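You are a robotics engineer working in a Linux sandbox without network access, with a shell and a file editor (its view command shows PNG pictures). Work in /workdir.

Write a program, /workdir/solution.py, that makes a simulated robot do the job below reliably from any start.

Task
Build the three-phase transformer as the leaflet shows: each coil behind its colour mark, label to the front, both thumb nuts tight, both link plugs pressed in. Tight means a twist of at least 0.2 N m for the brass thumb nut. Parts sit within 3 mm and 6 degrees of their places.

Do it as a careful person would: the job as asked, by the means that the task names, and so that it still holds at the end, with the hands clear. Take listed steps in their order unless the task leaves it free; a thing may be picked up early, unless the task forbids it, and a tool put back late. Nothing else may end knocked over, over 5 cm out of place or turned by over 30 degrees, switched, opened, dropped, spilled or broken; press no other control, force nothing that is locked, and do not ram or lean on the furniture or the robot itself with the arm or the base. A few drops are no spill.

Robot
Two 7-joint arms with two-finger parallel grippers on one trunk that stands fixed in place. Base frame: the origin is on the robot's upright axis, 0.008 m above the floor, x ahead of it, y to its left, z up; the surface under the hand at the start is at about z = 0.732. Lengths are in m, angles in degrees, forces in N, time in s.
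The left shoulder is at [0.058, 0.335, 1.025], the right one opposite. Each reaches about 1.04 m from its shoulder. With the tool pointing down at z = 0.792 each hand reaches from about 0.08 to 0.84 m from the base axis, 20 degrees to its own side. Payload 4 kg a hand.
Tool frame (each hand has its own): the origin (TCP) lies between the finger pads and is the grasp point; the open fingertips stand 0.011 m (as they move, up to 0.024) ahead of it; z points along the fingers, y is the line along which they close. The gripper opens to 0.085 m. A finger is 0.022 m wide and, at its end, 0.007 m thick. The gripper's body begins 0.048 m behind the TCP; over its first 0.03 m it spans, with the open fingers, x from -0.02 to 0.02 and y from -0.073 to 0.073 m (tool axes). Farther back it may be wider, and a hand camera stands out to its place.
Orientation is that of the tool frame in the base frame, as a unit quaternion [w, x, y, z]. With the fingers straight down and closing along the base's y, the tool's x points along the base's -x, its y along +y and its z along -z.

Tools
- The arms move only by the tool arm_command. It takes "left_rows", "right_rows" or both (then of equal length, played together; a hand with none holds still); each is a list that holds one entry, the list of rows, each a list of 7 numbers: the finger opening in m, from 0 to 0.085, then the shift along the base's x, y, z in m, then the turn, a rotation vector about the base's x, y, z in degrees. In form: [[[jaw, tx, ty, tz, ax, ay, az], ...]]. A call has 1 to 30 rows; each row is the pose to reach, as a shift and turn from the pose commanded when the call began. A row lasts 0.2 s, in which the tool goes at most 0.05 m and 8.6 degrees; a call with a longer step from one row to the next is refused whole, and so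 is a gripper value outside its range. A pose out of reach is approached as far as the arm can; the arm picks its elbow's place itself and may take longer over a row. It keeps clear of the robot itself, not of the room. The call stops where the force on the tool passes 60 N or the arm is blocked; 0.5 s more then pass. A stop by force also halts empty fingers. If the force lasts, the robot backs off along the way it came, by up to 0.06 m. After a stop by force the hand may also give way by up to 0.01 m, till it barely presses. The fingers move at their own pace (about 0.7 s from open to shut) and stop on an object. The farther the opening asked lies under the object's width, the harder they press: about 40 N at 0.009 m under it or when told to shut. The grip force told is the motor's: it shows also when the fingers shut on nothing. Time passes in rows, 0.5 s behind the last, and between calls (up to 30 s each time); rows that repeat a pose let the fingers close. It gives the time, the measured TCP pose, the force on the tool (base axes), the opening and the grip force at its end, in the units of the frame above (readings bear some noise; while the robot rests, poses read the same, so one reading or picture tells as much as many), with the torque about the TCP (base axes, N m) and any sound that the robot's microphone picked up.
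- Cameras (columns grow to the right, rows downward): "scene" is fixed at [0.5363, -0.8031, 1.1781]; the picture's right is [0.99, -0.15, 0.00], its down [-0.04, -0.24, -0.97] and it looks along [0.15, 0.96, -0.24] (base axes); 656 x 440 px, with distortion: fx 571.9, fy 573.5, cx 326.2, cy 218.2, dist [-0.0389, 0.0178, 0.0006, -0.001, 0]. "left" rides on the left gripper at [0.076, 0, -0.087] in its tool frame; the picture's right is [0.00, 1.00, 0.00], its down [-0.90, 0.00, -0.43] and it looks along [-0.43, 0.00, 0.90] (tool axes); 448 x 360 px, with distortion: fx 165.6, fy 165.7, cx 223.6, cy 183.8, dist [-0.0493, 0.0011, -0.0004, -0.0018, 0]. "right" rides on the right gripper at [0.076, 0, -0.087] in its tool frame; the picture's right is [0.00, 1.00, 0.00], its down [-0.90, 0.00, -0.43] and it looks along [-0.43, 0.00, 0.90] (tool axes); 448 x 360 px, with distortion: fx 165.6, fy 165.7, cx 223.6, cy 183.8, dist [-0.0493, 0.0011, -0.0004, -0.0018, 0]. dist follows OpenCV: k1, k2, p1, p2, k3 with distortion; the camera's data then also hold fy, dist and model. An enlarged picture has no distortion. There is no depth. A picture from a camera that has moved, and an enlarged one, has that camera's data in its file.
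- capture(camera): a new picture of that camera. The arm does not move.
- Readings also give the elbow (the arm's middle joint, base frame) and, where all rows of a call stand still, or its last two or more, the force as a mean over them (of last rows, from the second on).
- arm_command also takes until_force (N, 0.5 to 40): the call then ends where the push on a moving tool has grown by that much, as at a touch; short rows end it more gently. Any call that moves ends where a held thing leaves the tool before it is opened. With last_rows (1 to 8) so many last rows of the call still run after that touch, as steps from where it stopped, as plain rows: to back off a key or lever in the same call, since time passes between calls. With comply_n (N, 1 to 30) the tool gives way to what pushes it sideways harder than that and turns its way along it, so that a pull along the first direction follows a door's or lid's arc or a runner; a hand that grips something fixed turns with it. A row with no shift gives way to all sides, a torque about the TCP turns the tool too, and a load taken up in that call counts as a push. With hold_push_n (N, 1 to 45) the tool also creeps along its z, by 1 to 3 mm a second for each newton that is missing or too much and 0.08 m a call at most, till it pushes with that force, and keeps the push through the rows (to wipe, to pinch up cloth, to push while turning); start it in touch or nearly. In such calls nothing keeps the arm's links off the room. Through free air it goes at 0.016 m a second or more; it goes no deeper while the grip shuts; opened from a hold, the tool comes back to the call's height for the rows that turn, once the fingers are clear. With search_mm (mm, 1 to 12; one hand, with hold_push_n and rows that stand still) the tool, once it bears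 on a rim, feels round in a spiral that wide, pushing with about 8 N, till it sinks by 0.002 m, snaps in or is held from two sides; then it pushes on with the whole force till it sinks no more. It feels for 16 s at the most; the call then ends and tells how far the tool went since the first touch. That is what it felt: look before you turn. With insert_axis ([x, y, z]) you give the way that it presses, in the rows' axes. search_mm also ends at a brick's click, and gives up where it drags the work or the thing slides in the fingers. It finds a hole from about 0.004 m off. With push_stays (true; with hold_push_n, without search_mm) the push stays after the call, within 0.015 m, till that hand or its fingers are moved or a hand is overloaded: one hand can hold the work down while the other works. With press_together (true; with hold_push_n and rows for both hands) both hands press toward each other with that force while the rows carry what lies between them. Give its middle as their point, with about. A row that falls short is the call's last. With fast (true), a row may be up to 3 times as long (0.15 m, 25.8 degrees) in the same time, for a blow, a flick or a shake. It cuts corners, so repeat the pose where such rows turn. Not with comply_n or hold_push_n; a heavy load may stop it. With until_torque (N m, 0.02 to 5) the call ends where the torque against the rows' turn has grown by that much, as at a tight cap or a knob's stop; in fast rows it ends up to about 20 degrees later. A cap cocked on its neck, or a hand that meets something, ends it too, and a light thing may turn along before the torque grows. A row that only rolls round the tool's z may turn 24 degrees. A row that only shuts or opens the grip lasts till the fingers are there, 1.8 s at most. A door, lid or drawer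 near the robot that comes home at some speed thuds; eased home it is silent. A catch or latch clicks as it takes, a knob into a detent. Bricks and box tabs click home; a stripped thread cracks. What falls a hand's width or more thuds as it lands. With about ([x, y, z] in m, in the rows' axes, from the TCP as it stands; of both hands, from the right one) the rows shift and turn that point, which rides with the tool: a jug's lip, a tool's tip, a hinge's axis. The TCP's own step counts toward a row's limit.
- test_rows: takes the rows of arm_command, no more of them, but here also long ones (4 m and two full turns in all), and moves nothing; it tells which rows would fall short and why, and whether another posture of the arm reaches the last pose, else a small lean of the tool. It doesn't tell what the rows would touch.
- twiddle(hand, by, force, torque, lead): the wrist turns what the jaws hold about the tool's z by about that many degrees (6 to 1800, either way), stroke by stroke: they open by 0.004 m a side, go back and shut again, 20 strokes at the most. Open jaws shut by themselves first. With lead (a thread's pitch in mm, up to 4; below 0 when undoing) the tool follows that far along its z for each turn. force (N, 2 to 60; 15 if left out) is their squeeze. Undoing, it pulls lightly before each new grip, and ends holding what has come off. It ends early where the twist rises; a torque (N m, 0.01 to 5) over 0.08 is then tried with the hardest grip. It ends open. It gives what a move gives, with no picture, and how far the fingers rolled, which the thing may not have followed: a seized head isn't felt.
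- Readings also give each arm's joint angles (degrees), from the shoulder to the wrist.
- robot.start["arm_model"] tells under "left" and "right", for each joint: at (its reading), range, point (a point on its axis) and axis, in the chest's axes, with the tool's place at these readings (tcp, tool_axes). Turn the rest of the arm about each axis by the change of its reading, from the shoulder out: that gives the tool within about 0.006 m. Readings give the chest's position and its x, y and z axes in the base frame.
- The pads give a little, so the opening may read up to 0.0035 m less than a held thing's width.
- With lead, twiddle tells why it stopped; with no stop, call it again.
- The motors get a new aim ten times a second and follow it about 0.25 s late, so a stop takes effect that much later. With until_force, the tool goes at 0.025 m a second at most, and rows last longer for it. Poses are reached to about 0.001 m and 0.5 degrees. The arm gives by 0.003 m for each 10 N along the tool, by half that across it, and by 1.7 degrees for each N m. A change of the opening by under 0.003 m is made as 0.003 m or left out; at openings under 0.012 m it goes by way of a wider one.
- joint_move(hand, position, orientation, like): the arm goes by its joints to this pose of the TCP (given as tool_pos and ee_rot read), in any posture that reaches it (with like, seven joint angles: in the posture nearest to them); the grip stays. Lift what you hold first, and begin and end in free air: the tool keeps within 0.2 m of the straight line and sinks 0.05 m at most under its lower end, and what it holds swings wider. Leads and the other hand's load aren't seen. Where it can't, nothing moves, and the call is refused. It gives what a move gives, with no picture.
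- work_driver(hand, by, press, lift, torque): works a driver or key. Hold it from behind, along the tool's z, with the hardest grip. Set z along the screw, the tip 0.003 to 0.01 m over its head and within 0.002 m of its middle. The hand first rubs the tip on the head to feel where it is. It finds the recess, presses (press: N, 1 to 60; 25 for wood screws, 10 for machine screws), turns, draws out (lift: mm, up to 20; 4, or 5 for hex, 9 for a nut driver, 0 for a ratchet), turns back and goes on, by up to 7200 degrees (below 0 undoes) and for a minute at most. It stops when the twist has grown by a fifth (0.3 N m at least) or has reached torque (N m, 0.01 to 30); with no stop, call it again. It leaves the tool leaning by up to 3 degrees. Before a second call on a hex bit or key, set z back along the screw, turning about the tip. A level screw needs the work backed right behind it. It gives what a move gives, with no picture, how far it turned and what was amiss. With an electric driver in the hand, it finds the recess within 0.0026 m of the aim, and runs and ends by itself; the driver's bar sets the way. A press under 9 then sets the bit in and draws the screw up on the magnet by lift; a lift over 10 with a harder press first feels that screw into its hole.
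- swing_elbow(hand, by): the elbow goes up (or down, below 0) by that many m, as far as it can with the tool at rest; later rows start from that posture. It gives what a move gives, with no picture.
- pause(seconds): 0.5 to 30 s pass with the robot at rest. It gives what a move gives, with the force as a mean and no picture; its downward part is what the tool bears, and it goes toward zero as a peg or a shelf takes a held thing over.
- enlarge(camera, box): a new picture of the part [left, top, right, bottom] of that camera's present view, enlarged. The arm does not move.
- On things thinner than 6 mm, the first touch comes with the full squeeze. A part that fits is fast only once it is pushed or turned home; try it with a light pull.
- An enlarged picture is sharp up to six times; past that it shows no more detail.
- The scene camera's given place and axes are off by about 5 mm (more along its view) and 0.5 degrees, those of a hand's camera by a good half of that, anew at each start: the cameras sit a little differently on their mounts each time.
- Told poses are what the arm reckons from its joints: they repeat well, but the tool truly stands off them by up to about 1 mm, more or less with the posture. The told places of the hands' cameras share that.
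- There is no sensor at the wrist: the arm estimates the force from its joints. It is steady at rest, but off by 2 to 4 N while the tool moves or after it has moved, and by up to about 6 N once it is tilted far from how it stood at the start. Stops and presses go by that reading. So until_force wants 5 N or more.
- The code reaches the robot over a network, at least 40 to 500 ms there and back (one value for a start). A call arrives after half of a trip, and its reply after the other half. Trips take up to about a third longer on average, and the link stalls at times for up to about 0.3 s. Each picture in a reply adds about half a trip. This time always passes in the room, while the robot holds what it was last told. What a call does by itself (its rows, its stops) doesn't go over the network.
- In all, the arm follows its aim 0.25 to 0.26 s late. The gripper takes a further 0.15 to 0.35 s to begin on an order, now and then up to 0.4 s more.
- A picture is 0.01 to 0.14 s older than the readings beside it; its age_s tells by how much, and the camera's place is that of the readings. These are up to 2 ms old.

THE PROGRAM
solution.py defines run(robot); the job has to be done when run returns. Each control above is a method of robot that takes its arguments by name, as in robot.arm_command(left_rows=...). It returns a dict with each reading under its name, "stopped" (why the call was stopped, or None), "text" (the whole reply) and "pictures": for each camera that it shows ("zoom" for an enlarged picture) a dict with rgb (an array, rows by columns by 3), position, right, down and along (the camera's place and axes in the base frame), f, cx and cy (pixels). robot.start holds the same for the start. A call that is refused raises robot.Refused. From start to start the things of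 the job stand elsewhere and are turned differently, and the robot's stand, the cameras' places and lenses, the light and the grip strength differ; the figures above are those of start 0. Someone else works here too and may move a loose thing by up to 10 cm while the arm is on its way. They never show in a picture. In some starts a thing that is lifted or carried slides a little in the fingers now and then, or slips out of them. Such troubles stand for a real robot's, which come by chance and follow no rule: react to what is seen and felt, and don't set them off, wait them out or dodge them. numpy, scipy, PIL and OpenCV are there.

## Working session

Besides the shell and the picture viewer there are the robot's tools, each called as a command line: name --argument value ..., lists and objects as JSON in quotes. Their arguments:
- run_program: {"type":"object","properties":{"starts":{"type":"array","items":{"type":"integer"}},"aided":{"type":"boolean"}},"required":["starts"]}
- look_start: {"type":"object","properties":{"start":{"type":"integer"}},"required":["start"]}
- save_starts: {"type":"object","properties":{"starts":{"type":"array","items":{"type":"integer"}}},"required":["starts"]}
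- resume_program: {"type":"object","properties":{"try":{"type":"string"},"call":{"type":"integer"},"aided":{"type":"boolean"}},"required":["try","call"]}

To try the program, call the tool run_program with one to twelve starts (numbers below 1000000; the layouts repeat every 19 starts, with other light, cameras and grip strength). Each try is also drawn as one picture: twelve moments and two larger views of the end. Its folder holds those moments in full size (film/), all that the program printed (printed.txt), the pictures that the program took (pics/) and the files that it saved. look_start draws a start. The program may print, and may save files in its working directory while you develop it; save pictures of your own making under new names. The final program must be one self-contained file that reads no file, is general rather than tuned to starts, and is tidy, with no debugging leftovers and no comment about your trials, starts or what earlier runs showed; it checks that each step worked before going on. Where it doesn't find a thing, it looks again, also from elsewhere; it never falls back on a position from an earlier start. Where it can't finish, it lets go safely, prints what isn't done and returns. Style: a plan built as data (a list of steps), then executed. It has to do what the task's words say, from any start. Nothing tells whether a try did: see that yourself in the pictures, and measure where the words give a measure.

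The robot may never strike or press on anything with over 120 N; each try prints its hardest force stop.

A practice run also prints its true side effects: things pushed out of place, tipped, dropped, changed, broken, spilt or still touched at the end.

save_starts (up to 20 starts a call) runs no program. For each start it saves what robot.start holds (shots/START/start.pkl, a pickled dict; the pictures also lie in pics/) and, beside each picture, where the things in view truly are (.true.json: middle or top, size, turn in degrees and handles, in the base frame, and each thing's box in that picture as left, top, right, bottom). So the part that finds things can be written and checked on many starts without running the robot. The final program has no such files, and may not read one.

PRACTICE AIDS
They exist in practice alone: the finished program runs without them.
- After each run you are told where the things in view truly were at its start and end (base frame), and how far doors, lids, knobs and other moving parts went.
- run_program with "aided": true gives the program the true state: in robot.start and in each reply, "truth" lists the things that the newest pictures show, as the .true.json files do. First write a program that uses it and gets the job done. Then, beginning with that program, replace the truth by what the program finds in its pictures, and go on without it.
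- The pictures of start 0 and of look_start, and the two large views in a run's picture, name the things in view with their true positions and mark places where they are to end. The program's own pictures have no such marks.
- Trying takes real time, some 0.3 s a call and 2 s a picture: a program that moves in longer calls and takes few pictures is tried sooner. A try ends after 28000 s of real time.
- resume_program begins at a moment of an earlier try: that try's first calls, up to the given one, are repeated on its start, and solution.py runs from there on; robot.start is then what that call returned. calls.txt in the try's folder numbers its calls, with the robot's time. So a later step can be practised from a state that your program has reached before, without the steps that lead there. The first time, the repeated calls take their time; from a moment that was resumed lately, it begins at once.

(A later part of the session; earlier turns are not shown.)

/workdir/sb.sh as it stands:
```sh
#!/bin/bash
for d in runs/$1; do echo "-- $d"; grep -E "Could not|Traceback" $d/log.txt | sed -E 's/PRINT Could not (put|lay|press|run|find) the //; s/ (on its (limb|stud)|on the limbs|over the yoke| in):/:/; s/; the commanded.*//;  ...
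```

run_program --starts '[509,511,603,547,574,600,589,549,579,609,614,565]' --aided true

```text
start 509: the program ran to its end; ended at 1152 s after 406 calls; force stops 0; side effects: none; picture: runs/050_start509/film.png
truly, at the start (base frame, m): yellow coil middle [0.642, 0.484, 0.769], turned -72.0 degrees; green coil middle [0.782, 0.437, 0.769], turned -77.0 degrees; red coil middle [0.546, 0.469, 0.769], turned -20.0 degrees; iron yoke middle [0.443, 0.37, 0.755], turned 65.0 degrees; clamp bar middle [0.768, 0.227, 0.751], turned 85.0 degrees; brass thumb nut middle [0.674, 0.04, 0.751], turned 133.0 degrees; link plug middle [0.471, 0.104, 0.75], turned 26.0 degrees; brass thumb nut middle [0.757, 0.072, 0.751], turned -89.0 degrees; link plug middle [0.615, 0.063, 0.77], turned -89.0 degrees; green terminal block middle [0.556, -0.051, 0.758], turned -83.0 degrees; orange plug-in relay middle [0.557, -0.117, 0.764], turned -95.0 degrees; transformer base middle [0.613, 0.248, 0.811], turned -89.0 degrees; orange terminal block middle [0.628, -0.05, 0.758], turned -96.0 degrees; green practice plug middle [0.18, 0.708, 0.75], turned 1.0 degrees; blue plug-in relay middle [0.558, -0.181, 0.764], turned -81.0 degrees; blue plug-in relay middle [0.629, -0.116, 0.764], turned -84.0 degrees
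truly, at the end (base frame, m): yellow coil middle [0.633, 0.311, 0.807], turned -89.0 degrees; green coil middle [0.634, 0.248, 0.807], turned -90.0 degrees; red coil middle [0.635, 0.186, 0.807], turned -89.0 degrees; iron yoke middle [0.634, 0.248, 0.849], turned -89.0 degrees; clamp bar middle [0.634, 0.248, 0.859], turned 91.0 degrees; brass thumb nut middle [0.634, 0.151, 0.874], turned -41.0 degrees; link plug middle [0.563, 0.22, 0.78], turned 91.0 degrees; brass thumb nut middle [0.633, 0.345, 0.874], turned -179.0 degrees; link plug middle [0.563, 0.274, 0.78], turned -89.0 degrees; green practice plug middle [0.18, 0.708, 0.75], turned 1.0 degrees
[406 p137 t1152] PRINT The transformer is built. | setbacks 0 real 1520

start 511: the program ran to its end; ended at 1310 s after 480 calls; force stops 0; side effects: none; picture: runs/050_start511/film.png
truly, at the start (base frame, m): yellow coil middle [0.749, 0.332, 0.768], turned 164.0 degrees; green coil middle [0.86, 0.212, 0.768], turned -60.0 degrees; red coil middle [0.601, 0.32, 0.768], turned -144.0 degrees; iron yoke middle [0.731, 0.443, 0.754], turned 0.0 degrees; clamp bar middle [0.835, 0.021, 0.749], turned -99.0 degrees; brass thumb nut middle [0.723, -0.044, 0.75], turned -105.0 degrees; link plug middle [0.602, -0.045, 0.768], turned -101.0 degrees; brass thumb nut middle [0.746, -0.122, 0.75], turned -74.0 degrees; link plug middle [0.651, -0.054, 0.768], turned -101.0 degrees; orange plug-in relay middle [0.559, -0.219, 0.762], turned -107.0 degrees; green terminal block middle [0.572, -0.155, 0.757], turned -95.0 degrees; blue plug-in relay middle [0.548, -0.282, 0.762], turned -93.0 degrees; blue plug-in relay middle [0.63, -0.233, 0.762], turned -96.0 degrees; orange terminal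 block middle [0.642, -0.168, 0.757], turned -108.0 degrees; orange plug-in relay middle [0.619, -0.296, 0.762], turned -111.0 degrees; fuse cartridge middle [0.714, -0.183, 0.767], turned -101.0 degrees
truly, at the end (base frame, m): yellow coil middle [0.717, 0.185, 0.806], turned -101.0 degrees; green coil middle [0.705, 0.123, 0.806], turned -101.0 degrees; red coil middle [0.694, 0.063, 0.806], turned -100.0 degrees; iron yoke middle [0.704, 0.123, 0.848], turned -101.0 degrees; clamp bar middle [0.705, 0.122, 0.857], turned -101.0 degrees; brass thumb nut middle [0.723, 0.219, 0.873], turned 172.0 degrees; link plug middle [0.641, 0.163, 0.778], turned 79.0 degrees; brass thumb nut middle [0.687, 0.028, 0.873], turned -142.0 degrees; link plug middle [0.631, 0.11, 0.778], turned -101.0 degrees; green practice plug middle [0.349, 0.663, 0.748], turned -11.0 degrees; blue plug-in relay middle [0.548, -0.282, 0.762], turned -93.0 degrees; orange plug-in relay middle [0.619, -0.296, 0.762], turned -111.0 degrees; orange plug-in relay middle [0.559, -0.219, 0.762], turned -107.0 degrees
[480 p148 t1310] PRINT The transformer is built. | setbacks 2 real 1713

start 603: the program ran to its end; ended at 1429 s after 523 calls; force stops 0; side effects: none; picture: runs/050_start603/film.png
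truly, at the start (base frame, m): yellow coil middle [0.614, 0.623, 0.771], turned -75.0 degrees; green coil middle [0.687, 0.645, 0.771], turned -158.0 degrees; red coil middle [0.49, 0.573, 0.771], turned 12.0 degrees; iron yoke middle [0.613, 0.795, 0.757], turned -31.0 degrees; clamp bar middle [0.776, 0.5, 0.753], turned 110.0 degrees; brass thumb nut middle [0.752, 0.343, 0.753], turned -132.0 degrees; link plug middle [0.625, 0.217, 0.76], turned 69.0 degrees; brass thumb nut middle [0.767, 0.232, 0.753], turned -71.0 degrees; link plug middle [0.658, 0.24, 0.772], turned -80.0 degrees; green terminal block middle [0.617, 0.119, 0.76], turned -74.0 degrees; orange plug-in relay middle [0.628, 0.054, 0.766], turned -86.0 degrees; blue plug-in relay middle [0.639, -0.009, 0.766], turned -72.0 degrees; orange terminal block middle [0.688, 0.131, 0.76], turned -87.0 degrees; blue plug-in relay middle [0.699, 0.066, 0.766], turned -75.0 degrees; orange plug-in relay middle [0.71, 0.003, 0.766], turned -90.0 degrees; transformer base middle [0.627, 0.423, 0.813], turned -80.0 degrees
truly, at the end (base frame, m): yellow coil middle [0.637, 0.488, 0.809], turned -81.0 degrees; green coil middle [0.647, 0.426, 0.809], turned -80.0 degrees; red coil middle [0.657, 0.365, 0.809], turned -81.0 degrees; iron yoke middle [0.648, 0.426, 0.851], turned -80.0 degrees; clamp bar middle [0.648, 0.426, 0.861], turned 100.0 degrees; brass thumb nut middle [0.631, 0.522, 0.876], turned -8.0 degrees; link plug middle [0.582, 0.388, 0.782], turned -81.0 degrees; brass thumb nut middle [0.663, 0.331, 0.876], turned 94.0 degrees; link plug middle [0.573, 0.441, 0.782], turned -80.0 degrees; transformer base middle [0.627, 0.423, 0.813], turned -80.0 degrees
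[523 p166 t1428] PRINT The transformer is built. | setbacks 3 real 1823

start 547: the program ran to its end; ended at 1356 s after 467 calls; force stops 0; side effects: none; picture: runs/050_start547/film.png
truly, at the start (base frame, m): yellow coil middle [0.642, 0.484, 0.764], turned -72.0 degrees; green coil middle [0.782, 0.437, 0.764], turned -77.0 degrees; red coil middle [0.546, 0.469, 0.764], turned -20.0 degrees; iron yoke middle [0.443, 0.37, 0.75], turned 65.0 degrees; clamp bar middle [0.768, 0.227, 0.745], turned 85.0 degrees; brass thumb nut middle [0.674, 0.04, 0.746], turned 133.0 degrees; link plug middle [0.471, 0.104, 0.744], turned 26.0 degrees; brass thumb nut middle [0.757, 0.072, 0.746], turned -89.0 degrees; link plug middle [0.615, 0.063, 0.764], turned -89.0 degrees; blue plug-in relay middle [0.558, -0.181, 0.758], turned -81.0 degrees; orange plug-in relay middle [0.629, -0.18, 0.758], turned -99.0 degrees; transformer base middle [0.613, 0.248, 0.805], turned -89.0 degrees
truly, at the end (base frame, m): yellow coil middle [0.633, 0.31, 0.802], turned -89.0 degrees; green coil middle [0.633, 0.248, 0.802], turned -89.0 degrees; red coil middle [0.635, 0.186, 0.802], turned -89.0 degrees; iron yoke middle [0.634, 0.247, 0.844], turned 90.0 degrees; clamp bar middle [0.634, 0.248, 0.853], turned 90.0 degrees; brass thumb nut middle [0.633, 0.345, 0.869], turned -113.0 degrees; link plug middle [0.564, 0.22, 0.775], turned 91.0 degrees; brass thumb nut middle [0.634, 0.151, 0.869], turned 60.0 degrees; link plug middle [0.563, 0.275, 0.774], turned -89.0 degrees
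[467 p147 t1356] PRINT The transformer is built. | setbacks 1 real 1741

start 574: the program ran to its end; ended at 1110 s after 422 calls; force stops 0; side effects: none; picture: runs/050_start574/film.png
truly, at the start (base frame, m): yellow coil middle [0.568, 0.449, 0.761], turned -78.0 degrees; green coil middle [0.648, 0.486, 0.761], turned -143.0 degrees; red coil middle [0.41, 0.31, 0.761], turned -75.0 degrees; iron yoke middle [0.511, 0.577, 0.747], turned -137.0 degrees; clamp bar middle [0.722, 0.287, 0.743], turned -90.0 degrees; brass thumb nut middle [0.753, 0.115, 0.743], turned -179.0 degrees; link plug middle [0.532, 0.07, 0.762], turned -84.0 degrees; brass thumb nut middle [0.641, 0.04, 0.743], turned -77.0 degrees; link plug middle [0.582, 0.075, 0.762], turned -84.0 degrees; green terminal block middle [0.534, -0.044, 0.75], turned -78.0 degrees; transformer base middle [0.562, 0.259, 0.803], turned -84.0 degrees; orange plug-in relay middle [0.542, -0.109, 0.756], turned -90.0 degrees; orange terminal block middle [0.606, -0.036, 0.75], turned -91.0 degrees; blue plug-in relay middle [0.549, -0.173, 0.756], turned -76.0 degrees; blue plug-in relay middle [0.613, -0.101, 0.756], turned -79.0 degrees; orange plug-in relay middle [0.62, -0.165, 0.756], turned -94.0 degrees
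truly, at the end (base frame, m): yellow coil middle [0.575, 0.323, 0.799], turned -84.0 degrees; green coil middle [0.582, 0.262, 0.799], turned -84.0 degrees; red coil middle [0.589, 0.2, 0.799], turned -84.0 degrees; iron yoke middle [0.582, 0.26, 0.841], turned 96.0 degrees; clamp bar middle [0.582, 0.261, 0.851], turned -84.0 degrees; brass thumb nut middle [0.571, 0.358, 0.866], turned 86.0 degrees; link plug middle [0.509, 0.28, 0.772], turned 96.0 degrees; brass thumb nut middle [0.592, 0.165, 0.866], turned 11.0 degrees; link plug middle [0.515, 0.227, 0.772], turned -84.0 degrees; transformer base middle [0.562, 0.259, 0.803], turned -84.0 degrees; green practice plug middle [0.084, 0.674, 0.742], turned 6.0 degrees
[422 p137 t1110] PRINT The transformer is built. | setbacks 0 real 1590

start 600: the program ran to its end; ended at 1363 s after 474 calls; force stops 0; side effects: none; picture: runs/050_start600/film.png
truly, at the start (base frame, m): yellow coil middle [0.561, 0.621, 0.77], turned -79.0 degrees; green coil middle [0.675, 0.613, 0.77], turned 135.0 degrees; red coil middle [0.374, 0.526, 0.77], turned -81.0 degrees; iron yoke middle [0.482, 0.761, 0.756], turned 158.0 degrees; clamp bar middle [0.723, 0.367, 0.751], turned -93.0 degrees; brass thumb nut middle [0.667, 0.257, 0.752], turned -171.0 degrees; link plug middle [0.587, 0.218, 0.758], turned -78.0 degrees; brass thumb nut middle [0.767, 0.223, 0.752], turned -48.0 degrees; link plug middle [0.611, 0.216, 0.77], turned -78.0 degrees; orange plug-in relay middle [0.589, 0.029, 0.764], turned -84.0 degrees; green terminal block middle [0.575, 0.094, 0.759], turned -72.0 degrees; blue plug-in relay middle [0.602, -0.034, 0.764], turned -70.0 degrees; blue plug-in relay middle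 [0.659, 0.044, 0.764], turned -73.0 degrees; orange terminal block middle [0.646, 0.108, 0.759], turned -85.0 degrees; orange plug-in relay middle [0.672, -0.019, 0.764], turned -88.0 degrees; transformer base middle [0.573, 0.398, 0.811], turned -78.0 degrees
truly, at the end (base frame, m): yellow coil middle [0.581, 0.463, 0.808], turned -78.0 degrees; green coil middle [0.592, 0.402, 0.808], turned -78.0 degrees; red coil middle [0.606, 0.341, 0.808], turned -78.0 degrees; iron yoke middle [0.594, 0.401, 0.85], turned 102.0 degrees; clamp bar middle [0.594, 0.401, 0.859], turned 102.0 degrees; brass thumb nut middle [0.613, 0.307, 0.875], turned -82.0 degrees; link plug middle [0.53, 0.361, 0.78], turned 102.0 degrees; brass thumb nut middle [0.573, 0.497, 0.875], turned 97.0 degrees; link plug middle [0.519, 0.414, 0.78], turned -78.0 degrees; transformer base middle [0.573, 0.398, 0.811], turned -78.0 degrees
[474 p150 t1363] PRINT The transformer is built. | setbacks 2 real 1855

start 589: the program ran to its end; ended at 1523 s after 608 calls; force stops 0; side effects: none; picture: runs/050_start589/film.png
truly, at the start (base frame, m): yellow coil middle [0.697, 0.554, 0.764], turned -66.0 degrees; green coil middle [0.857, 0.495, 0.764], turned -74.0 degrees; red coil middle [0.524, 0.408, 0.764], turned -92.0 degrees; iron yoke middle [0.634, 0.616, 0.75], turned 14.0 degrees; clamp bar middle [0.695, 0.733, 0.746], turned -168.0 degrees; brass thumb nut middle [0.834, 0.241, 0.746], turned -91.0 degrees; link plug middle [0.714, 0.175, 0.753], turned 113.0 degrees; brass thumb nut middle [0.796, 0.144, 0.746], turned -116.0 degrees; link plug middle [0.744, 0.188, 0.765], turned -78.0 degrees; green practice plug middle [0.189, 0.733, 0.744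], turned 12.0 degrees; green terminal block middle [0.709, 0.065, 0.753], turned -72.0 degrees; orange plug-in relay middle [0.723, 0.0, 0.759], turned -84.0 degrees; blue plug-in relay middle [0.737, -0.063, 0.759], turned -70.0 degrees; transformer base middle [0.705, 0.368, 0.806], turned -78.0 degrees
truly, at the end (base frame, m): yellow coil middle [0.713, 0.434, 0.802], turned -78.0 degrees; green coil middle [0.726, 0.373, 0.802], turned -78.0 degrees; red coil middle [0.738, 0.312, 0.802], turned -79.0 degrees; iron yoke middle [0.726, 0.372, 0.844], turned -78.0 degrees; clamp bar middle [0.726, 0.372, 0.854], turned 102.0 degrees; brass thumb nut middle [0.705, 0.468, 0.869], turned 19.0 degrees; link plug middle [0.663, 0.331, 0.775], turned -78.0 degrees; brass thumb nut middle [0.745, 0.278, 0.869], turned 93.0 degrees; link plug middle [0.651, 0.384, 0.775], turned -78.0 degrees; green practice plug middle [0.189, 0.733, 0.744], turned 12.0 degrees
[608 p179 t1523] PRINT The transformer is built. | setbacks 3 real 1947

start 549: the program ran to its end; ended at 1349 s after 465 calls; force stops 0; side effects: none; picture: runs/050_start549/film.png
truly, at the start (base frame, m): yellow coil middle [0.749, 0.332, 0.772], turned 164.0 degrees; green coil middle [0.86, 0.212, 0.772], turned -60.0 degrees; red coil middle [0.601, 0.32, 0.772], turned -144.0 degrees; iron yoke middle [0.731, 0.442, 0.758], turned 0.0 degrees; clamp bar middle [0.835, 0.021, 0.753], turned -99.0 degrees; brass thumb nut middle [0.723, -0.044, 0.754], turned -105.0 degrees; link plug middle [0.602, -0.045, 0.772], turned -101.0 degrees; brass thumb nut middle [0.746, -0.122, 0.754], turned -74.0 degrees; link plug middle [0.651, -0.055, 0.772], turned -101.0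 degrees; blue plug-in relay middle [0.548, -0.282, 0.766], turned -93.0 degrees; orange plug-in relay middle [0.618, -0.296, 0.766], turned -111.0 degrees; burnt coil middle [0.476, -0.937, 0.763], turned -93.0 degrees; transformer base middle [0.685, 0.127, 0.813], turned -101.0 degrees
truly, at the end (base frame, m): yellow coil middle [0.717, 0.185, 0.81], turned -100.0 degrees; green coil middle [0.705, 0.123, 0.81], turned -101.0 degrees; red coil middle [0.694, 0.063, 0.81], turned -101.0 degrees; iron yoke middle [0.704, 0.123, 0.852], turned -101.0 degrees; clamp bar middle [0.705, 0.122, 0.861], turned -101.0 degrees; brass thumb nut middle [0.723, 0.219, 0.877], turned 167.0 degrees; link plug middle [0.641, 0.163, 0.782], turned 79.0 degrees; link plug middle [0.631, 0.109, 0.782], turned -101.0 degrees; green practice plug middle [0.349, 0.663, 0.752], turned -11.0 degrees; blue plug-in relay middle [0.548, -0.282, 0.766], turned -93.0 degrees; orange plug-in relay middle [0.618, -0.296, 0.766], turned -111.0 degrees; orange plug-in relay middle [0.559, -0.22, 0.766], turned -107.0 degrees
[465 p146 t1349] PRINT The transformer is built. | setbacks 1 real 1708

start 579: the program ran to its end; ended at 1098 s after 392 calls; force stops 0; side effects: none; picture: runs/050_start579/film.png
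truly, at the start (base frame, m): yellow coil middle [0.594, 0.419, 0.768], turned -78.0 degrees; green coil middle [0.722, 0.356, 0.768], turned -85.0 degrees; red coil middle [0.465, 0.379, 0.768], turned 40.0 degrees; iron yoke middle [0.699, 0.5, 0.754], turned 13.0 degrees; clamp bar middle [0.693, 0.144, 0.75], turned -91.0 degrees; brass thumb nut middle [0.64, -0.001, 0.75], turned -99.0 degrees; link plug middle [0.523, 0.016, 0.769], turned -89.0 degrees; brass thumb nut middle [0.746, 0.027, 0.75], turned -107.0 degrees; link plug middle [0.573, 0.017, 0.769], turned -89.0 degrees; green terminal block middle [0.515, -0.097, 0.757], turned -83.0 degrees; orange plug-in relay middle [0.516, -0.163, 0.763], turned -95.0 degrees; orange terminal block middle [0.587, -0.096, 0.757], turned -96.0 degrees; blue plug-in relay middle [0.588, -0.162, 0.763], turned -84.0 degrees; blue plug-in relay middle [0.517, -0.227, 0.763], turned -81.0 degrees; fuse cartridge middle [0.66, -0.097, 0.767], turned -89.0 degrees; orange plug-in relay middle [0.589, -0.226, 0.763], turned -99.0 degrees
truly, at the end (base frame, m): yellow coil middle [0.59, 0.264, 0.806], turned -89.0 degrees; green coil middle [0.591, 0.202, 0.806], turned -89.0 degrees; red coil middle [0.592, 0.14, 0.806], turned -89.0 degrees; iron yoke middle [0.591, 0.202, 0.848], turned -89.0 degrees; clamp bar middle [0.591, 0.202, 0.858], turned -89.0 degrees; brass thumb nut middle [0.589, 0.299, 0.873], turned 178.0 degrees; link plug middle [0.521, 0.174, 0.779], turned 91.0 degrees; brass thumb nut middle [0.592, 0.105, 0.873], turned 79.0 degrees; link plug middle [0.52, 0.228, 0.779], turned -89.0 degrees; blue plug-in relay middle [0.517, -0.227, 0.763], turned -81.0 degrees
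[392 p130 t1098] PRINT The transformer is built. | setbacks 0 real 1497

start 609: the program ran to its end; ended at 1168 s after 396 calls; force stops 0; side effects: none; picture: runs/050_start609/film.png
truly, at the start (base frame, m): yellow coil middle [0.565, 0.49, 0.769], turned -94.0 degrees; green coil middle [0.657, 0.499, 0.769], turned -124.0 degrees; red coil middle [0.456, 0.418, 0.769], turned -103.0 degrees; iron yoke middle [0.577, 0.649, 0.755], turned 105.0 degrees; clamp bar middle [0.708, 0.245, 0.75], turned -95.0 degrees; brass thumb nut middle [0.618, 0.068, 0.751], turned 151.0 degrees; link plug middle [0.513, 0.058, 0.769], turned -87.0 degrees; brass thumb nut middle [0.715, 0.044, 0.751], turned -89.0 degrees; link plug middle [0.563, 0.061, 0.769], turned -87.0 degrees; green terminal block middle [0.509, -0.055, 0.758], turned -81.0 degrees; orange plug-in relay middle [0.513, -0.121, 0.763], turned -93.0 degrees; orange terminal block middle [0.581, -0.051, 0.758], turned -94.0 degrees; transformer base middle [0.552, 0.246, 0.81], turned -87.0 degrees; blue plug-in relay middle [0.517, -0.185, 0.763], turned -79.0 degrees; blue plug-in relay middle [0.585, -0.117, 0.763], turned -82.0 degrees; fuse cartridge middle [0.654, -0.049, 0.768], turned -87.0 degrees
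truly, at the end (base frame, m): yellow coil middle [0.569, 0.309, 0.807], turned -87.0 degrees; green coil middle [0.572, 0.247, 0.807], turned -87.0 degrees; red coil middle [0.576, 0.185, 0.807], turned -87.0 degrees; iron yoke middle [0.573, 0.247, 0.849], turned -87.0 degrees; clamp bar middle [0.573, 0.247, 0.858], turned -87.0 degrees; brass thumb nut middle [0.567, 0.344, 0.874], turned 52.0 degrees; link plug middle [0.504, 0.216, 0.779], turned 93.0 degrees; brass thumb nut middle [0.578, 0.15, 0.874], turned 129.0 degrees; link plug middle [0.501, 0.27, 0.779], turned 93.0 degrees; transformer base middle [0.552, 0.246, 0.81], turned -87.0 degrees
[396 p131 t1168] PRINT The transformer is built. | setbacks 0 real 1738

start 614: the program ran to its end; ended at 1076 s after 398 calls; force stops 0; side effects: none; picture: runs/050_start614/film.png
truly, at the start (base frame, m): yellow coil middle [0.608, 0.406, 0.77], turned -88.0 degrees; green coil middle [0.748, 0.409, 0.77], turned -119.0 degrees; red coil middle [0.468, 0.422, 0.77], turned -86.0 degrees; iron yoke middle [0.387, 0.371, 0.756], turned 83.0 degrees; clamp bar middle [0.742, 0.209, 0.752], turned 63.0 degrees; brass thumb nut middle [0.64, 0.067, 0.752], turned -79.0 degrees; link plug middle [0.535, 0.027, 0.771], turned -88.0 degrees; brass thumb nut middle [0.622, -0.029, 0.752], turned -63.0 degrees; link plug middle [0.585, 0.028, 0.771], turned -88.0 degrees; green terminal block middle [0.529, -0.087, 0.759], turned -82.0 degrees; orange plug-in relay middle [0.531, -0.153, 0.765], turned -94.0 degrees; orange terminal block middle [0.601, -0.084, 0.759], turned -95.0 degrees; blue plug-in relay middle [0.532, -0.217, 0.765], turned -80.0 degrees; blue plug-in relay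 middle [0.603, -0.15, 0.765], turned -83.0 degrees; orange plug-in relay middle [0.604, -0.214, 0.765], turned -98.0 degrees; fuse cartridge middle [0.674, -0.084, 0.769], turned -88.0 degrees
truly, at the end (base frame, m): yellow coil middle [0.599, 0.276, 0.808], turned -88.0 degrees; green coil middle [0.6, 0.214, 0.808], turned -88.0 degrees; red coil middle [0.602, 0.151, 0.808], turned -88.0 degrees; iron yoke middle [0.6, 0.213, 0.85], turned -88.0 degrees; clamp bar middle [0.601, 0.213, 0.86], turned -88.0 degrees; brass thumb nut middle [0.597, 0.311, 0.875], turned 84.0 degrees; link plug middle [0.531, 0.184, 0.781], turned 92.0 degrees; brass thumb nut middle [0.603, 0.117, 0.875], turned -155.0 degrees; link plug middle [0.529, 0.238, 0.781], turned -88.0 degrees; green practice plug middle [0.137, 0.665, 0.75], turned 2.0 degrees; blue plug-in relay middle [0.532, -0.217, 0.765], turned -80.0 degrees
[398 p132 t1076] PRINT The transformer is built. | setbacks 0 real 1540

start 565: the program ran to its end; ended at 1191 s after 436 calls; force stops 0; side effects: none; picture: runs/050_start565/film.png
truly, at the start (base frame, m): yellow coil middle [0.614, 0.623, 0.768], turned -75.0 degrees; green coil middle [0.687, 0.645, 0.768], turned -158.0 degrees; red coil middle [0.49, 0.573, 0.768], turned 12.0 degrees; iron yoke middle [0.613, 0.795, 0.754], turned -31.0 degrees; clamp bar middle [0.776, 0.5, 0.749], turned 110.0 degrees; brass thumb nut middle [0.752, 0.343, 0.75], turned -132.0 degrees; link plug middle [0.625, 0.217, 0.756], turned 69.0 degrees; brass thumb nut middle [0.767, 0.232, 0.75], turned -71.0 degrees; link plug middle [0.658, 0.24, 0.768], turned -80.0 degrees; transformer base middle [0.627, 0.423, 0.809], turned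 -80.0 degrees; orange plug-in relay middle [0.628, 0.054, 0.762], turned -86.0 degrees; green terminal block middle [0.617, 0.119, 0.757], turned -74.0 degrees; blue plug-in relay middle [0.639, -0.009, 0.762], turned -72.0 degrees
truly, at the end (base frame, m): yellow coil middle [0.636, 0.487, 0.806], turned -80.0 degrees; green coil middle [0.646, 0.426, 0.806], turned -80.0 degrees; red coil middle [0.657, 0.365, 0.806], turned -80.0 degrees; iron yoke middle [0.647, 0.426, 0.848], turned -81.0 degrees; clamp bar middle [0.647, 0.426, 0.857], turned 99.0 degrees; link plug middle [0.582, 0.388, 0.779], turned 99.0 degrees; brass thumb nut middle [0.663, 0.33, 0.873], turned 101.0 degrees; link plug middle [0.573, 0.441, 0.779], turned -80.0 degrees; transformer base middle [0.627, 0.423, 0.809], turned -80.0 degrees
[436 p142 t1191] PRINT The transformer is built. | setbacks 0 real 1654
```

```bash
cd /workdir && cp -r src src_v5; ./sb.sh '050_*' 130; for s in 549 565; do grep "follow thumb" runs/050_start$s/log.txt | tail -4 | sed -E 's/step\(tool\) \[[^]]*\]//' | cut -c1-150; done; grep -c "nothing at" runs/050_*/log.txt | sed 's/runs.050_start//;s/.log.txt//' | tr '\n' ' '; grep -H PRESS runs/0{43,50}_*/log.txt | sed 's/runs.0.._start//;s/.log.txt//;s/\[.*\] PRESS//;s/([^)]*)//g' | cut -c1-130; ls runs/050_start565/film
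```

```text
-- runs/050_start509
-- runs/050_start511
[48 p15] yellow coil: the yellow coil isn't seen under the fingers
[89 p26] yellow coil: MEE (row 10 : the held thing left the tool
-- runs/050_start547
[136 p46] yoke: MEE (row 4 : the held thing left the tool
-- runs/050_start549
[125 p40] red coil: the red coil isn't seen under the fingers
-- runs/050_start565
-- runs/050_start574
-- runs/050_start579
-- runs/050_start589
[123 p40] red coil: the red coil isn't seen under the fingers
[447 p141] right plug in: MEE (row 6 : the held thing left the tool
    x2
-- runs/050_start600
[233 p81] right nut: the nut isn't seen under the fingers
[402 p131] right plug in: MEE (row 3 : the held thing left the tool
-- runs/050_start603
[136 p48] yoke: the iron yoke isn't seen under the fingers
[154 p52] yoke: MEE (row 13 : the held thing left the tool
[420 p137] right plug in: MEE (row 5 : the held thing left the tool
-- runs/050_start609
-- runs/050_start614
[371 p121 t1126] follow thumb nut 1.77 col 0.94  at [687.1  27.7 876.7] err [ 0.1 -0.3  0.7] dyaw -148 tilt 1/0
[377 p122 t1137] follow thumb nut 1.68 col 0.86  at [722.6 218.4 876.6] err [-0.4 -0.6 -0.4] dyaw -167 tilt 1/0
[379 p123 t1140] follow thumb nut 1.72 col 0.88  at [722.9 218.5 876.8] err [-0.1 -0.5 -0.2] dyaw -167 tilt 0/0
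[382 p124 t1156] follow thumb nut 1.68 col 0.84  at [722.7 218.7 876.5] err [-0.3 -0.3 -0.5] dyaw -167 tilt 0/0
[304 p105 t902] follow thumb nut 1.80 col 0.94  at [662.6 330.2 872.5] err [-0.4  0.2 -0.5] dyaw -101 tilt 0/0
[310 p106 t910] follow thumb nut 1.64 col 0.82  at [630.2 521.9 872.3] err [-0.8 -0.1 -0.7] dyaw 2 tilt 0/0
[312 p107 t912] follow thumb nut 1.74 col 0.90  at [630.5 521.8 872.6] err [-0.5 -0.2 -0.4] dyaw 0 tilt 1/0
[315 p108 t926] follow thumb nut 1.69 col 0.86  at [630.4 521.8 872.4] err [-0.6 -0.2 -0.6] dyaw 2 tilt 0/0
509:1 511:1 547:1 549:0 565:1 574:0 579:0 589:2 600:2 603:5 609:0 614:1 399: grip 11>4.6 23>4.1 25>-0.2* -0>-0.1
399: grip 11>1.6 20>0.4* -0>0.3
401: grip 11>5.2 23>5.2 24>0.3* -2>0.4
401: grip 11>4.4 22>4.3 30>-0.0* 2>-0.0
404: grip 10>6.0 12>1.3* -2>1.3
404: grip 11>5.0 23>4.6 24>-0.3* -0>-0.2
406: grip 8>0.0 12>-0.1 2>-0.1
406: grip 10>6.1 17>4.6 22>-0.5* 0>-0.4
409: grip 8>4.4 17>4.4 25>4.3 29>0.2* 1>0.2
409: grip 9>4.5 18>4.3 24>3.1 25>-0.9* -0>-0.7
410: grip 12>6.5 20>5.0 22>0.3* -1>0.3
410: grip 12>3.5 24>3.3 29>-0.5* 0>-0.5
411: grip 11>4.2 23>4.1 27>-0.0* 2>0.1
411: grip 10>6.0 19>5.5 21>0.5* -0>0.6
413: grip 11>2.5 22>2.5 27>0.5* 1>0.5
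413: grip 11>5.1 19>4.2 28>3.4 32>-0.9* 1>-0.8
414: grip 11>4.0 22>3.9 26>-0.4* 1>-0.4
414: grip 10>5.1 18>4.3 27>2.6 30>-1.2* -1>-1.1
416: grip 8>5.8 18>5.7 25>4.7 25>0.1* -1>0.1
416: grip 9>4.7 18>4.7 20>-0.0* -0>0.1
417: grip 13>6.1 25>5.2 36>4.2 37>-0.0* 3>-0.0
417: grip 14>4.7 24>3.8 28>-0.3* 0>-0.1
509: grip 12>3.4 17>0.1* 1>0.1
509: grip 12>5.8 18>4.5 22>-0.1* 2>0.1
511: grip 10>5.6 18>5.5 25>5.0 27>0.4* 0>0.4
511: grip 8>5.4 17>5.0 17>0.0* 0>0.0
547: grip 10>4.6 21>4.3 25>-0.2* 1>-0.2
547: grip 11>4.9 20>4.3 21>-0.2* -2>-0.1
549: grip 10>5.0 19>4.9 28>4.8 28>0.1* 1>0.1
549: grip 9>4.9 18>4.5 19>0.3* 0>0.3
565: grip 11>5.2 22>5.1 30>4.0 33>-0.0* 0>-0.0
565: grip 11>3.3 21>3.0 24>-1.4* 0>-1.3
574: grip 12>6.0 24>5.3 26>0.3* 3>0.3
574: grip 11>3.2 17>0.3* -2>0.3
579: grip 12>5.5 24>4.7 25>-0.0* -0>-0.0
579: grip 10>4.6 22>4.6 26>0.4* 1>0.4
589: grip 8>5.5 18>5.4 25>4.8 29>-0.0* 0>-0.0
589: grip 8>5.4 16>4.5 17>-0.6* -0>-0.5
600: grip 8>-0.3 13>-0.3 -1>-0.2
600: grip 10>5.4 18>3.5 22>-0.7* 0>-0.7
603: grip 10>5.9 19>4.8 22>0.4* -1>0.4
603: grip 11>4.4 22>4.2 25>-0.2* 0>-0.0
609: grip 12>5.7 23>5.2 24>0.6* -0>0.6
609: grip 13>6.0 23>5.1 25>0.5* -0>0.5
614: grip 11>3.1 19>0.5* -1>0.6
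614: grip 11>6.8 19>5.3 22>0.6* -1>0.6
00_0s.png
01_32s.png
02_73s.png
03_95s.png
04_143s.png
05_181s.png
06_254s.png
07_323s.png
08_596s.png
09_817s.png
10_1084s.png
11_1191s.png
```

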